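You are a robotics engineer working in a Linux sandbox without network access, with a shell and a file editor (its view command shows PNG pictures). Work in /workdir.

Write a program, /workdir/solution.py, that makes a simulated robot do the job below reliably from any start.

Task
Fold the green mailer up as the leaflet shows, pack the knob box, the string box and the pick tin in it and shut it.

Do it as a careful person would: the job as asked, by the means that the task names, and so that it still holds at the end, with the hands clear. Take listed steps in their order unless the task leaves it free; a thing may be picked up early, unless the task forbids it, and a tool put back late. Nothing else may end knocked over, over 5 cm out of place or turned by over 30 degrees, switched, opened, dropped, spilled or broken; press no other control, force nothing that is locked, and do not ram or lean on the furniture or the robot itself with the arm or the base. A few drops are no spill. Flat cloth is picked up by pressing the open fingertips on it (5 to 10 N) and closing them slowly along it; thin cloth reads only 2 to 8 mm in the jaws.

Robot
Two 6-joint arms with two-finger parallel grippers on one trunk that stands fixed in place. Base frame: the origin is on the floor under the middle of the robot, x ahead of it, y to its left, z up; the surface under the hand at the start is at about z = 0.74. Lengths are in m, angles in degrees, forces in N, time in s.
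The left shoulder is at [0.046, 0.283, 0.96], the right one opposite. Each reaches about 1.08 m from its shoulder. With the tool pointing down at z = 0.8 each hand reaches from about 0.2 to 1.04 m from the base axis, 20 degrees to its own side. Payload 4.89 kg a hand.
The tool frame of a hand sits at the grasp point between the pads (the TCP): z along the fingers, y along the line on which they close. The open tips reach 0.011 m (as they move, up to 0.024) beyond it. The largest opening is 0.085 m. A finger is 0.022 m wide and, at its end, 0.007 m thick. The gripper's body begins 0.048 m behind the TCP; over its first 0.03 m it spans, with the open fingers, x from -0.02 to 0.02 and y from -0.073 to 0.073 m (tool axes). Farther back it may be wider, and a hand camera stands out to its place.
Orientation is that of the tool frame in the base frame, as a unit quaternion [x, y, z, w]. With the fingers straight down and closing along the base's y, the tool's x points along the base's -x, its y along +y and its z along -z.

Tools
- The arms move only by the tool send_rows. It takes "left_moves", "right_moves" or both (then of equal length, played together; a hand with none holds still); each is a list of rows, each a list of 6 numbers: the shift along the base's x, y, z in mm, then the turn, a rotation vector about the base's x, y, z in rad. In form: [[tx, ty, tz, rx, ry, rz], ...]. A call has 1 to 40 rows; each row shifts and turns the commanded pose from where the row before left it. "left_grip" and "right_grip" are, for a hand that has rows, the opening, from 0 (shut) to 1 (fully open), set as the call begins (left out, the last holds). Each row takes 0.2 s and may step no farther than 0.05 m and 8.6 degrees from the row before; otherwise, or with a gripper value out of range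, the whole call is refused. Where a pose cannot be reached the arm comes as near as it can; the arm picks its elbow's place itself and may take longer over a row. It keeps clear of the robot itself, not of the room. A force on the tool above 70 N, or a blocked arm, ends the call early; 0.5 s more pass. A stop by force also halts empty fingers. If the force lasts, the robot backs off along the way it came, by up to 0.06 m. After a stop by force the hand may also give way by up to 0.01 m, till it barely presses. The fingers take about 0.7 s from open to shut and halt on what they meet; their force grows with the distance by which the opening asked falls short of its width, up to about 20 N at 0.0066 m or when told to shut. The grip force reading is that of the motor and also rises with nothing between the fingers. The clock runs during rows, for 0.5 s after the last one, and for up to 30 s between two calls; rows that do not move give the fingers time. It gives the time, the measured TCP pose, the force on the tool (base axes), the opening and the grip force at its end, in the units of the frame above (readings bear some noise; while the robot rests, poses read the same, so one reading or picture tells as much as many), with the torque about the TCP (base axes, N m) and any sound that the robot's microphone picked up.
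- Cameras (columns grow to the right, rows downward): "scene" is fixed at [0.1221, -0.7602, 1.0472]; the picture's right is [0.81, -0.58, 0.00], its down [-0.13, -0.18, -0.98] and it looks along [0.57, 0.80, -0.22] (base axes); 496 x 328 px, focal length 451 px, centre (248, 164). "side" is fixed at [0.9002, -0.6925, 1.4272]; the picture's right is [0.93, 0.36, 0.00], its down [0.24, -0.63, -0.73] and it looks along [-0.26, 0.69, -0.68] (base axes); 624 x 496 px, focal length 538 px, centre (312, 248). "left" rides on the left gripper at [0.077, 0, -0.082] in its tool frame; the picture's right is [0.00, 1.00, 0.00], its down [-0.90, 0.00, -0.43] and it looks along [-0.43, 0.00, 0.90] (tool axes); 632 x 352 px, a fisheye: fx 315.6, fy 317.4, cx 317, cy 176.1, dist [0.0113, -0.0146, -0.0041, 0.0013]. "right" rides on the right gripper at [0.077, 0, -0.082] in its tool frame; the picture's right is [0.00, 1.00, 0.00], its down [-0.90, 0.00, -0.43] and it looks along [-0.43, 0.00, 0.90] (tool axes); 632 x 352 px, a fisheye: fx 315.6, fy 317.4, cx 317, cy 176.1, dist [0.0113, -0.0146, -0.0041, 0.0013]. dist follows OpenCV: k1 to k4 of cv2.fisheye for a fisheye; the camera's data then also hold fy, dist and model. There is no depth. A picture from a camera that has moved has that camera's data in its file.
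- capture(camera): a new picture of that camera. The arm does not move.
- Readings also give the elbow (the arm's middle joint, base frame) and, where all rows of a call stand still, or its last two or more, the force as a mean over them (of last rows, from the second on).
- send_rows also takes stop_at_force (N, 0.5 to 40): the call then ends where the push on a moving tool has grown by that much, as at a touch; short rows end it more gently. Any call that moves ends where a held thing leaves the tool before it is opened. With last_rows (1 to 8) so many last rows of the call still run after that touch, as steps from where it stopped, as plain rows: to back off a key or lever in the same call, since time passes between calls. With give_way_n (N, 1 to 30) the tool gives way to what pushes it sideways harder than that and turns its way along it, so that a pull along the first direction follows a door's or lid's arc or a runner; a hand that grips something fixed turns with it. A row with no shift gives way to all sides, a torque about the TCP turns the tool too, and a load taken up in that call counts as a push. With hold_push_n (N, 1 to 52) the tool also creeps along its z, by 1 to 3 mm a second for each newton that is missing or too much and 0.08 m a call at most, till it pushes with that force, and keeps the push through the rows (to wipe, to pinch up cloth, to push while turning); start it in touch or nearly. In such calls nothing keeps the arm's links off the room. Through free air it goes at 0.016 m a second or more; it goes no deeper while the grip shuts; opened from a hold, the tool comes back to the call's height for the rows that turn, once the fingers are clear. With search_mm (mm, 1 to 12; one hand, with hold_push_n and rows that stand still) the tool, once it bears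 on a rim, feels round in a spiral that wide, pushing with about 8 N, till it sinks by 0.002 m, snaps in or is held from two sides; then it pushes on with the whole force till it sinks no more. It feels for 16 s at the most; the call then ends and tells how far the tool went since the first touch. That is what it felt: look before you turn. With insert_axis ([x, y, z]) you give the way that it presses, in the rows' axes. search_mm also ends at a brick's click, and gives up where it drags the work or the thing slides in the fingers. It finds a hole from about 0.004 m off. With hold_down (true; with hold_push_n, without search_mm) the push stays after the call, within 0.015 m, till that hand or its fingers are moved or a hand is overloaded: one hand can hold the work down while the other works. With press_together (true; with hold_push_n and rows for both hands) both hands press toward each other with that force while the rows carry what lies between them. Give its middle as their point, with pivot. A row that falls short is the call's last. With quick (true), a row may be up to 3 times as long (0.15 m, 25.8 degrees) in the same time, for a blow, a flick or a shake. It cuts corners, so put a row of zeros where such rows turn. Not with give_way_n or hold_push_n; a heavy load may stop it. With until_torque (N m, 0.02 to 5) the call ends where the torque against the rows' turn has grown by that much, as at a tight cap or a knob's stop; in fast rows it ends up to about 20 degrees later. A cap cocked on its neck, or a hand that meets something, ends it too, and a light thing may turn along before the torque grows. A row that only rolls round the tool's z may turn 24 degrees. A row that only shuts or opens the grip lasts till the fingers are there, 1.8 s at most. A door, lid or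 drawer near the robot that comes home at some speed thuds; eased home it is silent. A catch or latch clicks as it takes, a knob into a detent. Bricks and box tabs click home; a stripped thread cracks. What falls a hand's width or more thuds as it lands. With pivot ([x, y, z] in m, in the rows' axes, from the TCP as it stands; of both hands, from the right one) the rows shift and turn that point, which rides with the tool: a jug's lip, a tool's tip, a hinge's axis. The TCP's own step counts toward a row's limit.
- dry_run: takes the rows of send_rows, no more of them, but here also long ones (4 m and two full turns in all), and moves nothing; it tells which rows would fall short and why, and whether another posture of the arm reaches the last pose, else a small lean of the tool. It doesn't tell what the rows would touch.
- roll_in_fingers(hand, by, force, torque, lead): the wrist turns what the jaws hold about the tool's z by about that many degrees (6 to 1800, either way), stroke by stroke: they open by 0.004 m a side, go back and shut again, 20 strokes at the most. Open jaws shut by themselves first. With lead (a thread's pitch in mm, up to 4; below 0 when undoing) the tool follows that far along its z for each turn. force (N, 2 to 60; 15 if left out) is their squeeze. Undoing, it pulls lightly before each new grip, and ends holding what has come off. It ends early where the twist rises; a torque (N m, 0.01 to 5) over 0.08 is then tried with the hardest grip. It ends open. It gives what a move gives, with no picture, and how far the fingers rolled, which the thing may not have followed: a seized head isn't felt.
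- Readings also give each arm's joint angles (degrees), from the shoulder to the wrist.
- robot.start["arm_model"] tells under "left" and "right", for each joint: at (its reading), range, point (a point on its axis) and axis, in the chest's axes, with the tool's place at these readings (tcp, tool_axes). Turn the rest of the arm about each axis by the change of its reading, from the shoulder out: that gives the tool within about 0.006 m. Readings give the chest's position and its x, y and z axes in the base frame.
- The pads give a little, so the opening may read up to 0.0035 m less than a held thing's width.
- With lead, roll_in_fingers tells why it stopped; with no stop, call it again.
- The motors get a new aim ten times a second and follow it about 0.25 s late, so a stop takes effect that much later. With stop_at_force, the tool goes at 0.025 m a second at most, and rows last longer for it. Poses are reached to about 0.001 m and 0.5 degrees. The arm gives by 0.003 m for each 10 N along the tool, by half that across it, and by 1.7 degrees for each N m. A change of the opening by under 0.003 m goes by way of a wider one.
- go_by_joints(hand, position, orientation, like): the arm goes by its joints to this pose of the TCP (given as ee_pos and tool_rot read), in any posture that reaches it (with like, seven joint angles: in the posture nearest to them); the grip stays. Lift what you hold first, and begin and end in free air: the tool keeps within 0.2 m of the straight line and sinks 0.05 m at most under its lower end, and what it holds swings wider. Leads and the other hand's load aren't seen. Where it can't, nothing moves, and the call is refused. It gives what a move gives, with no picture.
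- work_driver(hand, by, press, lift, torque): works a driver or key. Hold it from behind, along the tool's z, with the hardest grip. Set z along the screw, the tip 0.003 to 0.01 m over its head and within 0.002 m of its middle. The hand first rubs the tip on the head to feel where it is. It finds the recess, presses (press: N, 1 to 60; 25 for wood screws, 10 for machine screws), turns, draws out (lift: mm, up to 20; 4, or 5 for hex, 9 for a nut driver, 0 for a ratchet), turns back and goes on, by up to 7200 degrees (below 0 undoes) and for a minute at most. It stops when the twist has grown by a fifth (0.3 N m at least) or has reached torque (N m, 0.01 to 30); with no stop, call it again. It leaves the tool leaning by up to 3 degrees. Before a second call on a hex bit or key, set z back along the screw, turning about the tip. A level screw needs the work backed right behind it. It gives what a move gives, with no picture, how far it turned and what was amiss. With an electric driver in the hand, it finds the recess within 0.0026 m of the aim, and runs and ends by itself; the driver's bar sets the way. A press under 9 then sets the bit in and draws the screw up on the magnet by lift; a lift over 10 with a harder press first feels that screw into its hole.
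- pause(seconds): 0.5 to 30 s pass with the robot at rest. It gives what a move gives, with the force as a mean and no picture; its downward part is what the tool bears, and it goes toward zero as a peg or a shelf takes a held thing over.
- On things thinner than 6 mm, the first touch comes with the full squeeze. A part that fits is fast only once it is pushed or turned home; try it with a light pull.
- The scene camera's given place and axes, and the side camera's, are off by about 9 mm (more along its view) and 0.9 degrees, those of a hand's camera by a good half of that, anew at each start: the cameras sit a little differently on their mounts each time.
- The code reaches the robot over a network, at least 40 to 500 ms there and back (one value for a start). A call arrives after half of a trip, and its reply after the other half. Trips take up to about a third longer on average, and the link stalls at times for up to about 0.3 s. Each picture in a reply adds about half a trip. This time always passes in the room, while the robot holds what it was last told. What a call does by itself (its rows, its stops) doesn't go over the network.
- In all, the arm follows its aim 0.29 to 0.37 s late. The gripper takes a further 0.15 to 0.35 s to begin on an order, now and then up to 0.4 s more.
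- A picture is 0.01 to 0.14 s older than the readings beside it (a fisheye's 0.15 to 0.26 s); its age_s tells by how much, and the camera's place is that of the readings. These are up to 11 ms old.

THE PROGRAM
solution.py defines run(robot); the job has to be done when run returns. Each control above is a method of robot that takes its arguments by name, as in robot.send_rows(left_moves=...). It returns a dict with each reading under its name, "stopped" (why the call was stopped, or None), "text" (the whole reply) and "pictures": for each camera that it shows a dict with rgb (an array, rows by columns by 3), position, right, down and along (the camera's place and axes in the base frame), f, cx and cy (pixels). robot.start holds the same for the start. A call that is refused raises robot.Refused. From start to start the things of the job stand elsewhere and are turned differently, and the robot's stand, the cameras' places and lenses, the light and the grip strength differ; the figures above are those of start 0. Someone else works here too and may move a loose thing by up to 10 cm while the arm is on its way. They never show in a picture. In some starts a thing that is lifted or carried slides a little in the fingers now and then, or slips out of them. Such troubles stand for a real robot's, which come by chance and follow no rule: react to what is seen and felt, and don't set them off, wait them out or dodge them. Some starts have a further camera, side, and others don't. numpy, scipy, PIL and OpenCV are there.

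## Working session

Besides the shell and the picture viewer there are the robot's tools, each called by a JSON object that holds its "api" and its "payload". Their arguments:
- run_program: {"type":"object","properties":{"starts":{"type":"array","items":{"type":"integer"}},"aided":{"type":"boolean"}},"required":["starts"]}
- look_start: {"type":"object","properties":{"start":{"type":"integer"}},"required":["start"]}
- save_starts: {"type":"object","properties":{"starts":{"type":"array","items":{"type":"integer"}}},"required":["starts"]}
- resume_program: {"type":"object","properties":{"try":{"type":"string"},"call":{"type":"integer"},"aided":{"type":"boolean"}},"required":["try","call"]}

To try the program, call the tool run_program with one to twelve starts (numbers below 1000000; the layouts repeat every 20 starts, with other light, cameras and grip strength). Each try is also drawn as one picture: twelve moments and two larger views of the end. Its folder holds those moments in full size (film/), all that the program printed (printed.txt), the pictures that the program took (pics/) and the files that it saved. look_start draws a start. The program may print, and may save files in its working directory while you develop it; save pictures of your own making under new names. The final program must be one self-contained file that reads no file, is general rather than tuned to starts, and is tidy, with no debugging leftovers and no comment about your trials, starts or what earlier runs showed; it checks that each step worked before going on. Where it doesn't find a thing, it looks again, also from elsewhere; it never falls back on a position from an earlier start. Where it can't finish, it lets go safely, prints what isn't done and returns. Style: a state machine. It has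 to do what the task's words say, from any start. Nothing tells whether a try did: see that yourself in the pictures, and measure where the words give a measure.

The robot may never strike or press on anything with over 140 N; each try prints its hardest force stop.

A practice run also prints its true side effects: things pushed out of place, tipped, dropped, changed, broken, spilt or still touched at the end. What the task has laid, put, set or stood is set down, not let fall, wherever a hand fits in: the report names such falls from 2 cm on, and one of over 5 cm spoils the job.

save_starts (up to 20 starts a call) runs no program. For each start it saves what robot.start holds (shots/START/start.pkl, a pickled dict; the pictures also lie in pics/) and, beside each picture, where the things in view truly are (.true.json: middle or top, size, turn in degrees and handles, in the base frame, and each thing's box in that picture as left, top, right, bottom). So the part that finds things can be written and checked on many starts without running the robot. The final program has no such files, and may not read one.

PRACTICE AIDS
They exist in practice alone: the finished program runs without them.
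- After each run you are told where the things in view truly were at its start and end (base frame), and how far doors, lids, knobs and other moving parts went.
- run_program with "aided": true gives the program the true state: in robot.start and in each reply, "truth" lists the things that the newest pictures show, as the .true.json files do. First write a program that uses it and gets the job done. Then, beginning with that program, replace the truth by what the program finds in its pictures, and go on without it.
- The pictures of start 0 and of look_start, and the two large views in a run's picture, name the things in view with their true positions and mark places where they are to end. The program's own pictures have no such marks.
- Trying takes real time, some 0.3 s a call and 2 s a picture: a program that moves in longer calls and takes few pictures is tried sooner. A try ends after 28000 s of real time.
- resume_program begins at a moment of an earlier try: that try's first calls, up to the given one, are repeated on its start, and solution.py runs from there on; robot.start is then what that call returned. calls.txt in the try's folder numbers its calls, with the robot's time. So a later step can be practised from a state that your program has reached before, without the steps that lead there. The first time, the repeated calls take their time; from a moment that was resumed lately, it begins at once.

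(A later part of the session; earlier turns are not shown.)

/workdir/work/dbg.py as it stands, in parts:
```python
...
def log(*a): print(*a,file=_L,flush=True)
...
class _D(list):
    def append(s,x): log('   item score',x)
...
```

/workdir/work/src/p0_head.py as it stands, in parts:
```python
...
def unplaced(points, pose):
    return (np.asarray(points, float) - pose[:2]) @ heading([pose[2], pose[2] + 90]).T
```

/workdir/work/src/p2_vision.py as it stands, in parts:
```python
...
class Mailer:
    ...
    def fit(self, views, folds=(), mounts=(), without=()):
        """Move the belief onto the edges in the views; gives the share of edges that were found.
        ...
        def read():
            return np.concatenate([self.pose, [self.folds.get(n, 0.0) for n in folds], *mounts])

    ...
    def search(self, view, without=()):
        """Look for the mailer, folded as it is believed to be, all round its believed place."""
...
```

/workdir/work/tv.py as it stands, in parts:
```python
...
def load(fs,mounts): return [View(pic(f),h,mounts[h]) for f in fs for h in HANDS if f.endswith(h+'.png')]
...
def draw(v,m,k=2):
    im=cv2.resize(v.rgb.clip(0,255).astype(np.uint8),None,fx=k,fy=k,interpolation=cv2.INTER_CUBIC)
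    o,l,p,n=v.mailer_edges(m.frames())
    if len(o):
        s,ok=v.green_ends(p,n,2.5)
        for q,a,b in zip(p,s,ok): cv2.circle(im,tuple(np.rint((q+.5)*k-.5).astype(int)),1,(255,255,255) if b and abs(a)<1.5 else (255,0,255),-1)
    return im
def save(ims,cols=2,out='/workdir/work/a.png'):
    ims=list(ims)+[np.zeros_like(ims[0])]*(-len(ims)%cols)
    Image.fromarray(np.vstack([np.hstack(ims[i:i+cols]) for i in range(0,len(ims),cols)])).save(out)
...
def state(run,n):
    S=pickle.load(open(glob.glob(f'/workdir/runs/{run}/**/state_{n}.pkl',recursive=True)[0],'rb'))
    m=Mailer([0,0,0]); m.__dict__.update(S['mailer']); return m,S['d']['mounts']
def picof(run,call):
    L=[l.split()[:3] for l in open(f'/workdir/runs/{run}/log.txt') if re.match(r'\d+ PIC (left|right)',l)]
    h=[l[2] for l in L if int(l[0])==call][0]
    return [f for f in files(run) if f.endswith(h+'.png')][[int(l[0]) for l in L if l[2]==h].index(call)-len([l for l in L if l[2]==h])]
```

```bash
cd /workdir/runs; awk '/^==/{on=($0~/shut the lid/)} on' 043_start117/log.txt | grep -v back_off | cut -c1-170 | head -48
```

```text
== 546 1204s shut the lid 0
547 shut1535/inspect/release/press  R[ 93.7 -26.1  37.6] F[1.1 0.9 7.8] w9.7
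548 shut1535/inspect/release/set_grip  R[ 93.2 -26.9  34.8] F[0.3 0.3 1.3] w34.3
549 shut1535/inspect/release  R[189.4 -48.6  98.2] F[ 0.5  0.1 -0.1] w34.3
550 shut1535/inspect/settle  R[190.1 -31.  125.2] F[-0.3 -0.2 -0.1] w0.2
551 PIC right rT=90.2
  SEE 551 r [0.79, 0.8, 0.81] [ 4.3 -2.6 -0.4] F=90 lFE=86(90) B=85 rI=92(89) rW=90(93) lW=98(94)
552 shut1537/steady/hold L[-103.1   -3.9   74.4] F[ 0.1 -0.4 -0.2] w71.0 
553 shut1537/steady/hold/settle L[-103.5   -3.    62.1] F[ 0.   0.3 -0.2] w71.0 
554 shut1537/steady/hold/press L[-103.    -2.4   60.4] F[-0.5 -1.   2.9] w71.0 
555 shut1537/steady/hold/press L[-102.8   -2.3   60. ] F[-0.7 -0.6  6.5] w71.2 
556 shut1537/steady/hold/press L[-103.6   -1.3   58.9] F[-2.1 -0.4 15.3] w69.6 
557 shut1537/steady/hold/press L[-103.7   -2.2   49.4] F[-1.6 -0.7 14. ] w70.9  stopped in row 4 (left hand): the held thing left the tool; the commanded pose is now the 
558 shut1537/steady/hold/press L[-104.7   -3.6   50. ] F[ 0.   0.1 -0.1] w70.9 
559 shut1537/steady/hold/press L[-104.8   -3.4   43.9] F[ 0.  -0.2  0. ] w70.9 
560 shut1537/steady/hold/press L[-104.7   -3.5   38.2] F[ 0.2 -0.  -0.1] w70.9 
561 shut1537/steady/hold/press L[-104.1   -2.6   32.3] F[ 0.2 -0.  -0.2] w70.9 
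!! FAIL the mailer is not held down
== 564 1244s shut the lid 1
565 PIC right green mailer[  7.2  -2.9 741.    0.6   0. ] knob box[ -0.8   6.  762.  -89.4  23. ] string box[ 51.6   7.2 752.  -90.4   0. ]
  SEE 565 r [0.8, 0.81, 0.81] [ 3.  -2.7 -0.1] lFE=86(90) rW=90(93) lW=103(94)
566 shut1537/steady/hold/press L[-108.3   -0.9   26.6] F[ 0.2 -0.2 -0. ] w70.9 
567 shut1537/steady/hold/press L[-107.7   -1.8   21.3] F[ 0.3  0.2 -0.1] w70.9 
568 shut1537/steady/hold/press L[-108.7   -1.4   15.2] F[ 0.  -0.   0.1] w70.9 
569 shut1537/steady/hold/press L[-107.9   -1.9    9. ] F[ 0.1 -0.1 -0.3] w70.9 
570 shut1537/steady/hold/press L[-107.9   -1.7    3.1] F[-0.1 -0.1  0.3] w70.9 
!! FAIL the mailer is not held down
== 573 1260s shut the lid 2
574 PIC right
  SEE 574 r [0.77, 0.78, 0.78] [ 2.2 -2.6 -0.1] lFE=86(90) B=87(84) rW=89(93) lW=105(94)
575 shut1537/steady/hold/press L[-108.5   -0.2    3.7] F[-1.1 -1.7 16.1] w68.3 
576 shut1537/steady/hold/press L[-108.5   -0.3    3.5] F[ 0.8 -0.6 20.3] w68.7 
577 PIC right
  SEE 577 r [0.77, 0.78, 0.78] [ 2.  -2.5 -0.1] lFE=86(90) B=87(84) rW=89(93) lW=106(94)
578 shut1539 (lF[ 0.7 -1.1 20.3]) R[  1.9  29.4 187. ] F[-0.2  0.3  0.4] w33.8
579 PIC right TF=47.9 LID=4.7 B=85.4
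580 shut1542 (lF[ 0.5 -1.9 20.3]) R[ -2.4 -39.2  83.8] F[1.1 0.1 8.2] w35.7
581 shut1542 (lF[ 1.  -0.4 19.9]) R[ -2.5 -39.7  81.1] F[ 1.5  1.3 24.8] w37.4
582 PIC right green mailer[  2.2   7.5 742.   -0.1   1. ] knob box[ -8.   14.8 755.  -91.1   1. ] string box[ 47.5  15.  753.  -91.1   1. ] pick tin[-51.   17.2 752.  -91
583 shut1545 (lF[ 0.3 -0.4  2.7]) R[ -2.  -15.6  88.2] F[-1.2 -0.9  1.9] w37.4 stopped in row 7 (right hand): the held thing left the tool; the commanded pose is now the 
584 shut1545/renew_holds L[-109.    -0.4    3.2] F[-4.1 -0.2 21.8] w70.2 
585 shut1545 (lF[-0.2 -1.8 21. ]) R[ -0.5 -28.4  87. ] F[0.4 1.  1.6] w33.9
586 PIC right green mailer[  3.5   1.3 741.   -1.1   0. ] knob box[ -7.7   8.8 754.  -92.1   0. ] string box[ 48.7   8.8 752.  -91.1   0. ] pick tin[-51.7  11.2 751.  -92
587 shut1549/settle (lF[-0.2 -1.  21. ]) R[  0.4 -31.6  68.5] F[-1.1  1.5 13.9] w33.9 stopped in row 16 (right hand): the force on the tool changed by as much as was aske
588 shut1549/settle/renew_holds L[-109.    -0.8    3.4] F[-3.9 -2.  24.2] w69.0 
589 PIC right TF=31.0 LID=85.1
590 shut1551 (lF[-2.4 -1.7 23.7]) R[  0.2 -33.2  88.4] F[0.2 1.3 0.8] w33.9
591 PIC right TF=42.2 LID=72.0
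```

```bash
cd /workdir/runs; for f in 043*/log.txt; do echo -n "${f:9:3}: "; awk '/^==/{on=($0~/pack the string|fold in the (left|right) wing|shut the/); if(on) printf "#"} on&&/SEE/' $f | sed 's/ *SEE [0-9]* \([lr]\) \[[^]]*\]/\1/; s/\].*/]/; s/  */ /g' | tr '\n' ' '; echo; done; for f in 043*/log.txt; do echo -n "${f:9:3}: "; awk '/^==/{on=($0~/shut the lid 0/)} on&&(/ shut[0-9]*(\/settle)? /||/PIC/||/FAIL/)' $f | sed 's/^[0-9]* shut[0-9]*[a-z/]* (l[^)]*) R\[ *[-0-9.]* *\([-0-9.]*\) *\([-0-9.]*\) *\] F\[ *[-0-9.]* *\([-0-9.]*\) *\([-0-9.]*\) *\].*/(\2:\4)/; s/[0-9]* PIC right//; s/[a-z]* [a-z]*\[[^]]*\]*//g; s/ [lr][A-Z]*=[0-9.]*//g;s/\.[0-9]*//g' | tr '\n' ' ' | sed 's/  */ /g'; echo; done
```

```text
100: #r [ 0.8 -1.5 0.6] #r [ 1.4 -1.8 0.5] r [ 1.4 -1.3 0.7] r [ 2. -1.6 -0.4] r [ 2.3 -1.8 -0.1] r [ 1.7 -1.7 -0.2] #l [-2.7 -1.6 -0. ] l [-2. -1.6 -0.1] l [-2.1 -0.9 0.2] #r [ 1.3 -1.6 0.6] r [ 1.2 -1.6 0.6] r [ 1.4 -1. 0.9] 
102: #r [ 2.5 -2.4 0.3] #r [ 2. -2.9 0.4] r [ 2.3 -2.4 0.9] r [ 2.5 -2.6 0.8] r [ 4.8 -2.6 1.1] r [ 5.3 -2.5 1.1] #l [-0.6 -1.5 0.2] l [-1.2 -2.4 -0.3] l [-1.7 -2.5 -0.2] l [-1.8 -2. -0.1] #r [ 2.3 -2.9 0.5] r [ 2.7 -2.7 0.6] r [-1.8 -1.9 0.6] #r [-2. -1.7 0.7] r [-1.7 -2.3 0.4] #r [-1.7 -1.9 0.5] r [-1.8 -2.3 0.5] 
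105: #r [ 2.6 -1.7 -0.2] #r [ 2. -2. -0.4] r [ 2.2 -1.6 -0.4] r [ 4.1 -1.3 0.4] r [ 5.7 -1.9 0.2] #l [-0.9 -2.1 0.2] l [-1.1 -1.7 0.1] l [-1.3 -2.2 0.3] l [-1.3 -1.9 0.3] #r [ 4.6 -2.4 0.6] r [ 3.6 -2.3 -0.5] r [ 3.4 -1.7 -0.4] 
106: #r [ 1.2 -2.2 -0.4] 
107: #r [ 0.6 -2.1 -0. ] #r [ 1.1 -2.3 -0.6] r [ 1.1 -2.3 -0.1] r [ 1. -2. -0.1] r [ 1.1 -2.1 0. ] r [ 1. -2.3 -0.2] r [ 1.4 -2.4 -0.2] #l [-2.4 -2.3 -0.4] l [-3.1 -2.6 0.2] l [-3.1 -2.1 -0.7] l [-2.6 -2.1 -0.5] #r [ 1.2 -2.2 -0.2] r [ 1.4 -2.1 -0.2] r [ 0.7 -2. -0.5] 
108: #r [ 2.2 -1.6 0.4] #r [ 2.4 -1.3 -0.1] r [ 1.2 -1.1 0.1] r [ 1.4 -0.9 -0.2] r [ 2.5 -0.4 0.2] r [ 2.8 -0.9 0.2] #l [-2.7 -1.5 -0.2] l [-2.7 -1.1 -0.5] l [-1.8 -2.4 -0.1] #r [ 2.5 -1.4 0.2] r [ 2.6 -1.2 0.2] r [ 2.2 -1.4 -0.1] 
112: #r [ 1.8 -0.2 0.7] #r [1.5 0. 0.6] r [2. 0.2 0.7] r [ 3.2 -0.4 0.6] r [ 2.2 -0.2 0.6] r [ 2.1 -0.2 0.6] #l [-0.7 -0.6 0.1] l [-1.5 -0.7 0.2] l [-0.5 0.1 0.3] #r [ 2.6 -0.3 0.8] r [ 2.6 -0.3 0.8] r [2.3 0.3 0.6] 
113: #r [ 1.2 -1.1 0.1] #r [ 1.9 -2.1 0.4] r [ 1.8 -1.5 0.5] r [ 2.7 -1.4 0.5] r [ 1.8 -2. 0.7] r [ 1.8 -2.1 0.7] r [ 1.7 -1.7 0.7] #l [-2.3 -1.7 -0.4] l [-3. -1.8 0.5] l [-3.3 -1.7 -0.3] #r [ 2.2 -1.8 -0. ] r [ 1.5 -1.5 -0.1] r [ 0.4 -0.7 0. ] 
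114: #r [ 0.4 -1.8 0.3] #r [ 1.1 -2.4 0.2] r [ 1.4 -2. 0. ] r [ 1.7 -1.7 0.1] r [ 0.6 -1.1 0.1] r [ 0.9 -1.5 0.1] #l [-2.6 -2. -0.2] l [-3.2 -2.5 -0.6] l [-3.2 -2.9 -0.4] #r [ 1. -2. 0.2] r [ 0.9 -1.9 0.2] r [ 0.8 -1.3 -0.1] 
117: #r [ 1.8 -2.3 -0. ] #r [ 2.2 -2.5 -0.1] r [ 2.3 -2.1 -0.3] r [ 3.4 -2.2 -0.4] r [ 4.4 -2.3 0.5] #l [-1.8 -1.9 -0.6] l [-1.3 -2.1 0.1] l [-1.4 -2.1 -0.6] l [-1.7 -2. 0.3] l [-1.4 -2.4 -0.5] #r [ 4.3 -2.6 -0.4] #r [ 3. -2.7 -0.1] #r [ 2.2 -2.6 -0.1] r [ 2. -2.5 -0.1] r [-2.1 -2.2 0.3] 
118: #r [ 0.3 -1.8 -0. ] #r [ 0.7 -2.2 0. ] r [ 0.5 -1.7 0.1] r [ 0.8 -1.4 0.1] r [ 3. -1.7 0.2] r [ 2.6 -1.6 0.2] #l [-1.7 -1.1 -0.1] l [-2.3 -0.9 -0.3] l [-2.8 -1.7 -0.1] l [-2.3 -1.1 -0. ] #r [ 0.9 -2.1 0.4] r [ 0.3 -1. 0.3] r [ 1.1 -1.6 0.4] 
119: #r [ 2.8 -3. 0.1] #r [ 2.3 -2.8 0.5] r [ 2.2 -2.7 0. ] r [ 2.5 -2.9 -0.1] r [ 3.1 -2.8 -0.2] r [ 3.3 -2.8 -0.1] #l [-1.9 -3. -0.4] l [-1. -2.7 -0.5] l [-1.1 -2.9 -0.5] l [-1.3 -3.2 -0.4] #r [ 2.8 -2.3 -0.1] r [ 2.8 -2.4 -0. ] r [ 2.8 -1.9 0.2] 
100: == 544 1229s shut the lid 0 (187:-0) LID=2 (84:1) (72:4) TF=119 LID=60 (87:-0) (87:1) TF=103 LID=71 (60:1) F=89 TF=88 LID=91 (90:0) (53:-0) (52:-0) (100:-0) B=91 (122:0) 
102: == 547 1089s shut the lid 0 (185:0) TF=52 LID=6 (83:3) (73:3) TF=118 LID=60 (88:1) TF=100 LID=70 F=85 (77:3) TF=97 LID=78 (88:-0) (124:0) !! FAIL the lid does not stay shut 
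105: == 497 1155s shut the lid 0 (187:0) TF=49 LID=4 B=85 (82:4) (72:4) TF=118 LID=60 B=91 (88:2) (86:1) TF=101 LID=71 F=87 (60:2) LID=91 TF=88 (90:0) (52:-0) (52:-0) (99:0) (124:-0) 
106: 
107: == 523 1019s shut the lid 0 (185:0) TF=45 LID=3 B=86 (85:3) (73:2) TF=114 LID=60 (90:2) (87:1) TF=99 LID=71 F=83 (60:4) TF=88 LID=91 (88:0) (50:0) F=86 (51:1) F=89 (98:-0) B=91 (124:-0) 
108: == 554 1031s shut the lid 0 (187:-0) TF=43 LID=2 (85:4) (73:4) TF=118 LID=60 B=91 (87:1) TF=100 LID=71 F=84 (59:2) TF=88 LID=91 (89:0) (51:-0) (52:-0) F=89 (100:-0) (126:-0) 
112: == 529 1023s shut the lid 0 (186:0) LID=2 (85:3) (73:3) TF=114 LID=61 (87:2) TF=99 LID=71 F=83 (60:4) TF=88 LID=91 (89:-0) (50:-0) (52:-0) F=89 (99:-0) B=91 (124:0) 
113: == 510 1052s shut the lid 0 (185:0) LID=2 (82:4) (71:4) TF=117 LID=61 (87:2) (86:1) TF=102 LID=71 F=88 (60:1) TF=88 LID=91 (89:-0) (52:0) (52:-1) F=89 (100:0) B=91 (123:-0) 
114: == 500 957s shut the lid 0 (185:0) LID=2 (83:4) (73:3) TF=117 LID=60 (88:1) TF=100 LID=70 F=84 (60:4) TF=88 LID=91 (88:0) (50:-0) (52:-0) F=89 (99:0) B=91 (124:0) 
117: == 546 1204s shut the lid 0 !! FAIL the mailer is not held down 
118: == 530 1044s shut the lid 0 (188:0) TF=49 LID=6 (84:3) (71:3) TF=117 LID=61 (88:0) (86:1) TF=102 LID=71 F=88 (61:1) TF=88 LID=90 (89:0) (52:-0) (52:-0) (99:0) B=91 (124:-0) 
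119: == 528 1118s shut the lid 0 (186:0) TF=46 LID=4 B=85 (85:4) (73:4) TF=118 LID=60 (87:1) TF=100 LID=71 F=85 (61:1) TF=88 LID=90 (89:0) (52:-0) (53:1) F=89 (100:-0) (125:-0) 
```

```bash
cd /workdir/work; cat src/p2_vision.py; cat tv.py
```

```text
# ---------------------------------------------------------------- pictures

def sample(image, pixels):
    """Image values at an array of (column, row) places; zero outside the image."""
    flat = np.ascontiguousarray(pixels, np.float32).reshape(len(pixels), -1, 2)
    values = cv2.remap(image, flat, None, cv2.INTER_LINEAR)
    return values.reshape(pixels.shape[:-1] + image.shape[2:])


def disc(size):
    return cv2.getStructuringElement(cv2.MORPH_ELLIPSE, (size, size))


class View:
    """One picture of a hand camera. `mount` corrects the camera's stated place and axes."""

    def __init__(self, picture, hand, mount):
        self.hand, self.mount = hand, mount
        self.place = np.array(picture["position"]) * 1000 - TABLE_TOP
        self.axes = np.array([picture["right"], picture["down"], picture["along"]], float)
        self.focal = np.array([picture["f"], picture["fy"]])
        self.centre = np.array([picture["cx"], picture["cy"]])
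        self.lens = np.r_[picture["dist"][::-1], 1]
        self.rgb = cv2.GaussianBlur(np.asarray(picture["rgb"], np.float32), (0, 0), 0.6)
        r, g, b = cv2.split(self.rgb)
        other = np.maximum(r, b)
        self.green = np.clip(((g - other) / (g + other + 16) - 0.03) / 0.07, 0, 1)
        warm = (r > g) & (g > 1.2 * b) & (r > 90) & (r < 250)
        self.wood = np.median(self.rgb[warm], 0) if warm.any() else np.array([220, 180, 120.0])
        self.card = g - np.float32(self.wood[1] / self.wood[0]) * r
        dark = np.uint8((np.maximum(g, other) < 75) & (self.green < 0.3) & (b < r + 12) & (r < 2 * g + 8))
        self.robot = cv2.dilate(cv2.morphologyEx(dark, cv2.MORPH_OPEN, disc(11)), disc(9))
        self.clear = np.pad(1 - self.robot[4:-4, 4:-4], 4).astype(np.float32)

    def tint(self):
        """Log ratios of red and of blue to green, less those of the table's wood."""
        level = np.log((self.rgb + 10) / np.float32(self.wood + 10))
        return level[..., 0] - level[..., 1], level[..., 2] - level[..., 1]

    def eye(self):
        return self.place + self.mount[:3] @ self.axes

    def project(self, points):
        axes = cv2.Rodrigues(np.radians(self.mount[3:]))[0] @ self.axes
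        q = (points - self.eye()) @ axes.T
        angle = np.arctan2(np.hypot(q[..., 0], q[..., 1]), q[..., 2])
        radius = angle * np.polyval(self.lens, np.minimum(angle, 1.4) ** 2)
        return self.centre + self.focal * unit(q[..., :2]) * radius[..., None]

    def mailer_edges(self, frames, without=()):
        """Visible edge points: panels, places in them, pixels and outward pixel directions."""
        owner, local, aside, along = SHAPE.edges(frames, self.eye())
        points = on_panels(frames, owner, local)
        pixels = self.project(points)
        normals = unit(self.project(points + along) - pixels)[:, ::-1] * [1, -1]
        normals *= np.sign(np.sum(normals * (self.project(points + aside) - pixels), 1))[:, None]
        keep = (sample(self.clear, pixels) > 0.99) & ~np.isin(owner, without)
        return owner[keep], local[keep], pixels[keep], normals[keep]

    def green_ends(self, pixels, normals, span):
        """How far along each normal the green ends, and whether it does so within the span."""
        steps = np.arange(-span - 2, span + 2.1, 0.5)
        line = pixels[:, None] + normals[:, None] * steps[:, None]
        card, green, clear = (sample(image, line) for image in (self.card, self.green, self.clear))
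        steps = steps[4:-4]
        drop = np.maximum(card[:, 2:-6] - card[:, 6:-2], 0)
        valid = (green[:, :-8] > 0.6) & (green[:, 8:] < 0.5) & (clear[:, 8:] > 0.99)
        merit = drop * valid * np.exp(-(steps / span) ** 2)
        weight = drop ** 2 * (abs(steps - steps[merit.argmax(1), None]) <= 1.5) + 1e-9
        return (weight * steps).sum(1) / weight.sum(1), merit.max(1) > 1.5


def on_panels(frames, owner, local):
    return frames[1][owner] + np.einsum("nij,nj->ni", frames[0][owner], local)


# ---------------------------------------------------------------- seeing the mailer

class Mailer:
    """Where the mailer is believed to be and how far each crease is folded."""

    def __init__(self, pose):
        self.pose = np.array(pose, float)
        self.folds = {}

    def frames(self):
        return SHAPE.frames(self.pose, self.folds)

    def fit(self, views, folds=(), mounts=(), without=()):
        """Move the belief onto the edges in the views; gives the share of edges that were found.

        `folds` names the creases, and `mounts` the camera corrections, that are adjusted too.
        """
        def read():
            return np.concatenate([self.pose, [self.folds.get(n, 0.0) for n in folds], *mounts])

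        def write(values):
            self.pose = values[:3].copy()
            self.folds.update(zip(folds, values[3:]))
            for k, mount in enumerate(mounts):
                mount[:] = values[3 + len(folds) + 6 * k:][:6]

        def misses(values, matches):
            write(values)
            frames = self.frames()
            return np.concatenate([np.sum((v.project(on_panels(frames, o, p)) - seen) * n, 1)
                                   for v, o, p, seen, n in matches])

        prior = values = read()
        spread = np.array([15, 15, 8] + [3] * len(folds) + [2, 2, 2, 0.3, 0.3, 0.3] * len(mounts))
        for span in (12, 7, 4, 2.5, 2.5):
            frames, matches, expected = self.frames(), [], 0
            for view in views:
                owner, local, pixels, normals = view.mailer_edges(frames, without)
                if len(owner):
                    shift, ok = view.green_ends(pixels, normals, span)
                    seen = pixels + normals * shift[:, None]
                    matches.append((view, owner[ok], local[ok], seen[ok], normals[ok]))
                    expected += len(owner)
            if sum(len(m[1]) for m in matches) < 25:
                write(prior)
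                return 0.0
            miss = misses(values, matches)
            slopes = np.array([(misses(values + d, matches) - miss) / 0.02
                               for d in 0.02 * np.eye(len(values))]).T
            step = np.zeros(len(values))
            for scale in np.geomspace(span, max(span / 8, 0.5), 6):
                weighted = slopes.T / (1 + ((miss + slopes @ step) / scale) ** 2)
                step = -np.linalg.solve(weighted @ slopes + np.diag(spread ** -2.0),
                                        weighted @ miss + (values - prior) / spread ** 2)
            values = values + step
            miss = misses(values, matches)
        return np.sum(abs(miss) < 1.5) / expected

    def measure(self, views, name, low, high):
        """Find a crease's angle by trying all in a range; tells whether its panels were seen."""
        before, borne, results = self.folds.get(name, 0.0), SHAPE.borne_by([name]), []
        for angle in np.arange(low, high + 1, 1.0 if len(borne) > 3 else 2.0):
            self.folds[name] = angle
            frames, overall, own = self.frames(), 0.0, 0.0
            for view in views:
                owner, _, pixels, normals = view.mailer_edges(frames)
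                if len(pixels):
                    shift, ok = view.green_ends(pixels, normals, 3)
                    merit = ok * np.exp(-(shift / 3) ** 2) - 0.3
                    overall += merit.sum()
                    own += merit[np.isin(owner, borne)].sum()
            results.append((overall, own, angle))
        _, score, angle = max(results)
        self.folds[name] = angle if score > 2 else before
        return score > 2

    def search(self, view, without=()):
        """Look for the mailer, folded as it is believed to be, all round its believed place."""
        frames = self.frames()
        owner, local, aside, _ = SHAPE.edges(frames, view.eye())
        keep = np.flatnonzero(~np.isin(owner, without))
        keep = keep[::1 + len(keep) // 90]
        probes = on_panels(frames, owner, local)[keep] + aside[keep] * np.array([-6, 6])[:, None, None]
        shifts, results = lattice(-120, 120, -120, 120), []
        for turn in range(-36, 37, 4):
            pose = self.pose + [0, 0, turn]
            moved = np.repeat(probes[None], len(shifts), 0)
            moved[..., :2] = placed(unplaced(probes[..., :2], self.pose), pose) + shifts[:, None, None]
            green = sample(view.green, view.project(moved))
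            score = np.sum(green[:, 0] * (1.3 - green[:, 1]), 1)
            results.append((score.max(), *(pose + [*shifts[score.argmax()], 0])))
        self.pose = np.array(max(results)[1:])

    def point(self, name, x, y):
        """Where a point of the flat blank on that panel now is, in mailer coordinates."""
        axes, origins = SHAPE.frames((0, 0, 0), self.folds)
        return origins[SHAPE.index[name]] + axes[SHAPE.index[name]] @ [x, y, 0]
import glob,json,time,sys,numpy as np,cv2
from PIL import Image
np.set_printoptions(precision=1,suppress=True,linewidth=200)
for f in sorted(glob.glob('/workdir/work/src/p[0-4]*.py')): exec(compile(open(f).read(),f,'exec'))
def pic(f):
    d=json.load(open(f.replace('.png','.json'))); d['rgb']=np.array(Image.open(f).convert('RGB')); return d
def load(fs,mounts): return [View(pic(f),h,mounts[h]) for f in fs for h in HANDS if f.endswith(h+'.png')]
def files(run): return [f for f in sorted(glob.glob(f'/workdir/runs/{run}/pics/*.png'),key=lambda f:int(f.split('/')[-1].split('_')[0])) if '/000_' not in f and f.endswith(('left.png','right.png'))]
def draw(v,m,k=2):
    im=cv2.resize(v.rgb.clip(0,255).astype(np.uint8),None,fx=k,fy=k,interpolation=cv2.INTER_CUBIC)
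    o,l,p,n=v.mailer_edges(m.frames())
    if len(o):
        s,ok=v.green_ends(p,n,2.5)
        for q,a,b in zip(p,s,ok): cv2.circle(im,tuple(np.rint((q+.5)*k-.5).astype(int)),1,(255,255,255) if b and abs(a)<1.5 else (255,0,255),-1)
    return im
def save(ims,cols=2,out='/workdir/work/a.png'):
    ims=list(ims)+[np.zeros_like(ims[0])]*(-len(ims)%cols)
    Image.fromarray(np.vstack([np.hstack(ims[i:i+cols]) for i in range(0,len(ims),cols)])).save(out)
DEBUG=[]
def truth(s):
    seen={}
    for f in glob.glob(f"/workdir/shots/{s%20}/pics/*.true.json"):
        for t in json.load(open(f))["things"]:
            if "yaw" in t and "centre" in t: seen[t["name"]]=np.array([t["centre"][0]*1000,t["centre"][1]*1000,t["yaw"]])
    return seen
import pickle,re
def state(run,n):
    S=pickle.load(open(glob.glob(f'/workdir/runs/{run}/**/state_{n}.pkl',recursive=True)[0],'rb'))
    m=Mailer([0,0,0]); m.__dict__.update(S['mailer']); return m,S['d']['mounts']
def picof(run,call):
    L=[l.split()[:3] for l in open(f'/workdir/runs/{run}/log.txt') if re.match(r'\d+ PIC (left|right)',l)]
    h=[l[2] for l in L if int(l[0])==call][0]
    return [f for f in files(run) if f.endswith(h+'.png')][[int(l[0]) for l in L if l[2]==h].index(call)-len([l for l in L if l[2]==h])]
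```

```bash
cd /workdir/runs; awk '/^==/{on=($0~/make room for the work/)} on' 043_start106/log.txt | cut -c1-150 | sed 's/  */ /g' | tail -34;  awk '/^==/{on=($0~/pack the knob box 0/)} on' 043_start106/log.txt | cut -c1-150 | tail -4; grep -B2 -A1 'limit at 70' 043_start117/log.txt | cut -c1-170 | head -3
```

```text
22 PIC left string box[573. 288. 749. 4. 0.]
 item score (0.96, 0.85)
23 clear_space1123/pick L[455. 191. 47.1] F[ 0.1 -0.1 -0.4] w59.6 
24 PIC left
 item score (0.95, 0.81)
25 clear_space1123/pick/settle L[456.9 193.3 33.9] F[ 0.2 0.1 -0.2] w59.6 
26 clear_space1123/pick/settle L[456.3 192.5 9. ] F[ 0.1 0.2 -0.1] w59.6 
27 clear_space1123/pick/set_grip L[455.8 192.7 9.3] F[ 0.1 -0.3 0.2] w44.0 
28 clear_space1123/pick/carry L[455.8 193.7 47.6] F[-0.3 0.2 -0.5] w44.0 
29 clear_space1125/carry L[411.6 373.1 23.9] F[ 0.1 -0. -0.1] w0.1 stopped in row 10 (left hand): the held thing left the tool; the commanded pose 
!! FAIL the knob box left the fingers
30 back_off978 L[411.3 373.1 85.1] F[-0.3 0.1 0.1] w10.1 
31 back_off978 R[ 478.9 -428.2 300.2] F[ 0. -0.2 0.2] w85.0
== 31 64s make room for the work 1
32 clear_space1118 R[ 479.9 -430.3 300.1] F[-0.2 -0.1 -0.5] w85.0
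33 clear_space1123/pick L[455.4 191.5 47.5] F[ 0.3 -0.1 -0.3] w60.8 
34 PIC left knob box[ 415. 367. 751. -177. 0.]
 item score (0.83, 0.63)
35 clear_space1123/pick L[410.7 373.4 49.3] F[ 0.5 0.5 -0. ] w60.8 
36 PIC left knob box[ 319. 384. 751. -177. 0.]
 item score (0.6, 0.36)
37 clear_space1123/pick L[347.2 381.3 46.9] F[ 0.6 0.1 -0.2] w60.8 
38 PIC left
 item score (0.9, 0.53)
39 clear_space1123/pick L[318.1 387.6 48.9] F[ 0.5 0.4 -0.2] w60.8 
40 PIC left
 item score (0.95, 0.5)
41 clear_space1123/pick/settle L[318.3 387.6 46.1] F[0.6 0.3 0.5] w60.8 
42 clear_space1123/pick/settle L[318.1 387.6 46.1] F[-0.6 0.1 0.3] w60.8 
!! FAIL the left hand did not get where it was sent
43 back_off978 L[317.7 388.1 85.3] F[-0.3 -0.8 0.3] w70.7 
44 back_off978 R[ 480.2 -430.1 300. ] F[0.1 0. 0.1] w85.0
== 44 82s make room for the work 2
45 clear_space1118 R[ 480.2 -430.1 300. ] F[ 0. -0.1 0.3] w85.0
452 back_off982/stand_by/settle L[-189.8  -30.7  126.5] F[0.5 0.2 0.2] w0.1 
453 back_off978  R[269.9 -60.4 139.3] F[-0.1 -0.1 -0.1] w10.0
454 back_off980  R[228.1 -59.8 139.4] F[-0.2 -0.   0.3] w10.0
455 back_off982/stand_by/settle  R[190.4 -29.3 125.9] F[-0.5  0.7  0. ] w0.0
53 place_blank1150/slide_blank/press L[384.5   4.1   3.2] F[-1.7  1.8 14.7] w0.2 R[ 578.3 -269.2    3.2] F[-2.9  0.  17.1] w0.1
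54 place_blank1150/slide_blank L[510.6  23.2   3. ] F[-7.3  3.8 18.8] w0.2 R[ 454.7 -306.9    3.4] F[ 6.8 -2.3 17.1] w0.1
55 place_blank1150/slide_blank L[603.2 -18.5   3.8] F[0.5 1.5 4.1] w0.2 R[ 378.2 -265.3    3.3] F[0.4 0.9 5.6] w0.1 stopped in row 31 (right hand): the force on the tool 
```

```bash
cd /workdir/work; cat > t2.py <<'E'
from tv import *
for run in ('043_start114','043_start100','043_start102','043_start117','043_start105'):
    L=open(f'/workdir/runs/{run}/log.txt').read().split('\n'); on=False; M=np.zeros(3); out=[]
    for i,l in enumerate(L):
        if l.startswith('==') and 'pack the string box 0' in l: c0=int(l.split()[1])
        if l.startswith('==') and 'pack the pick tin 0' in l: c1=int(l.split()[1])
    m0,mounts=state(run,c1); p0=m0.pose.copy(); m=state(run,c1)[0]
    for i,l in enumerate(L):
        g=re.match(r'(\d+) PIC left',l)
        if g and c0<int(g[1])<=c1 and 'look_inside' in L[i-1]:
            t=re.search(r'green mailer\[(.*?)\]',l); v=load([picof(run,int(g[1]))],mounts)
            s=m.fit(v); s2=m.fit(v)
            print(run[-3:],g[1],round(s,2),round(s2,2),np.r_[unplaced(m.pose[:2],p0),m.pose[2]-p0[2]],t and t[1]); out.append(draw(v[0],m,1))
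    if run.endswith('114'): save(out[:2])
E
python t2.py
```

```text
114 364 0.78 0.78 [ 2.2 -0.4  0.4] None
114 374 0.79 0.79 [15.5  5.9  0.3]  13.9   4.1 741.    0.3   0. 
114 385 0.78 0.78 [26.1 11.5  0.2]  25.4   9.2 741.    0.3   0. 
100 393 0.82 0.82 [ 1.8 -0.3  0.2] None
100 404 0.79 0.79 [12.5  5.8  0.3]  12.    4.  741.    0.6   0. 
100 416 0.8 0.81 [26.3 11.1  0.2]  25.3   9.5 741.    0.6   0. 
102 405 0.72 0.71 [ 3.  -0.9  0.6] None
102 415 0.74 0.73 [12.8  3.8  0.7]  12.    2.8 741.    0.3   0. 
102 427 0.71 0.72 [25.6 10.   0.6]  24.5   8.8 741.    0.3   0. 
117 409 0.81 0.81 [ 2.5 -1.7  0.2] None
117 419 0.78 0.78 [13.9  4.4  0.2]  13.5   3.5 741.   -0.    0. 
117 430 0.81 0.81 [25.5 10.   0.2]  25.2   9.3 741.   -0.    0. 
105 353 0.83 0.83 [ 3.1 -0.5  0.2] None
105 363 0.82 0.82 [16.9  6.9  0.3]  17.    5.6 741.   -0.2   0. 
105 373 0.82 0.82 [27.4 11.9  0.4]  27.3  11.  741.   -0.2   0. 
```

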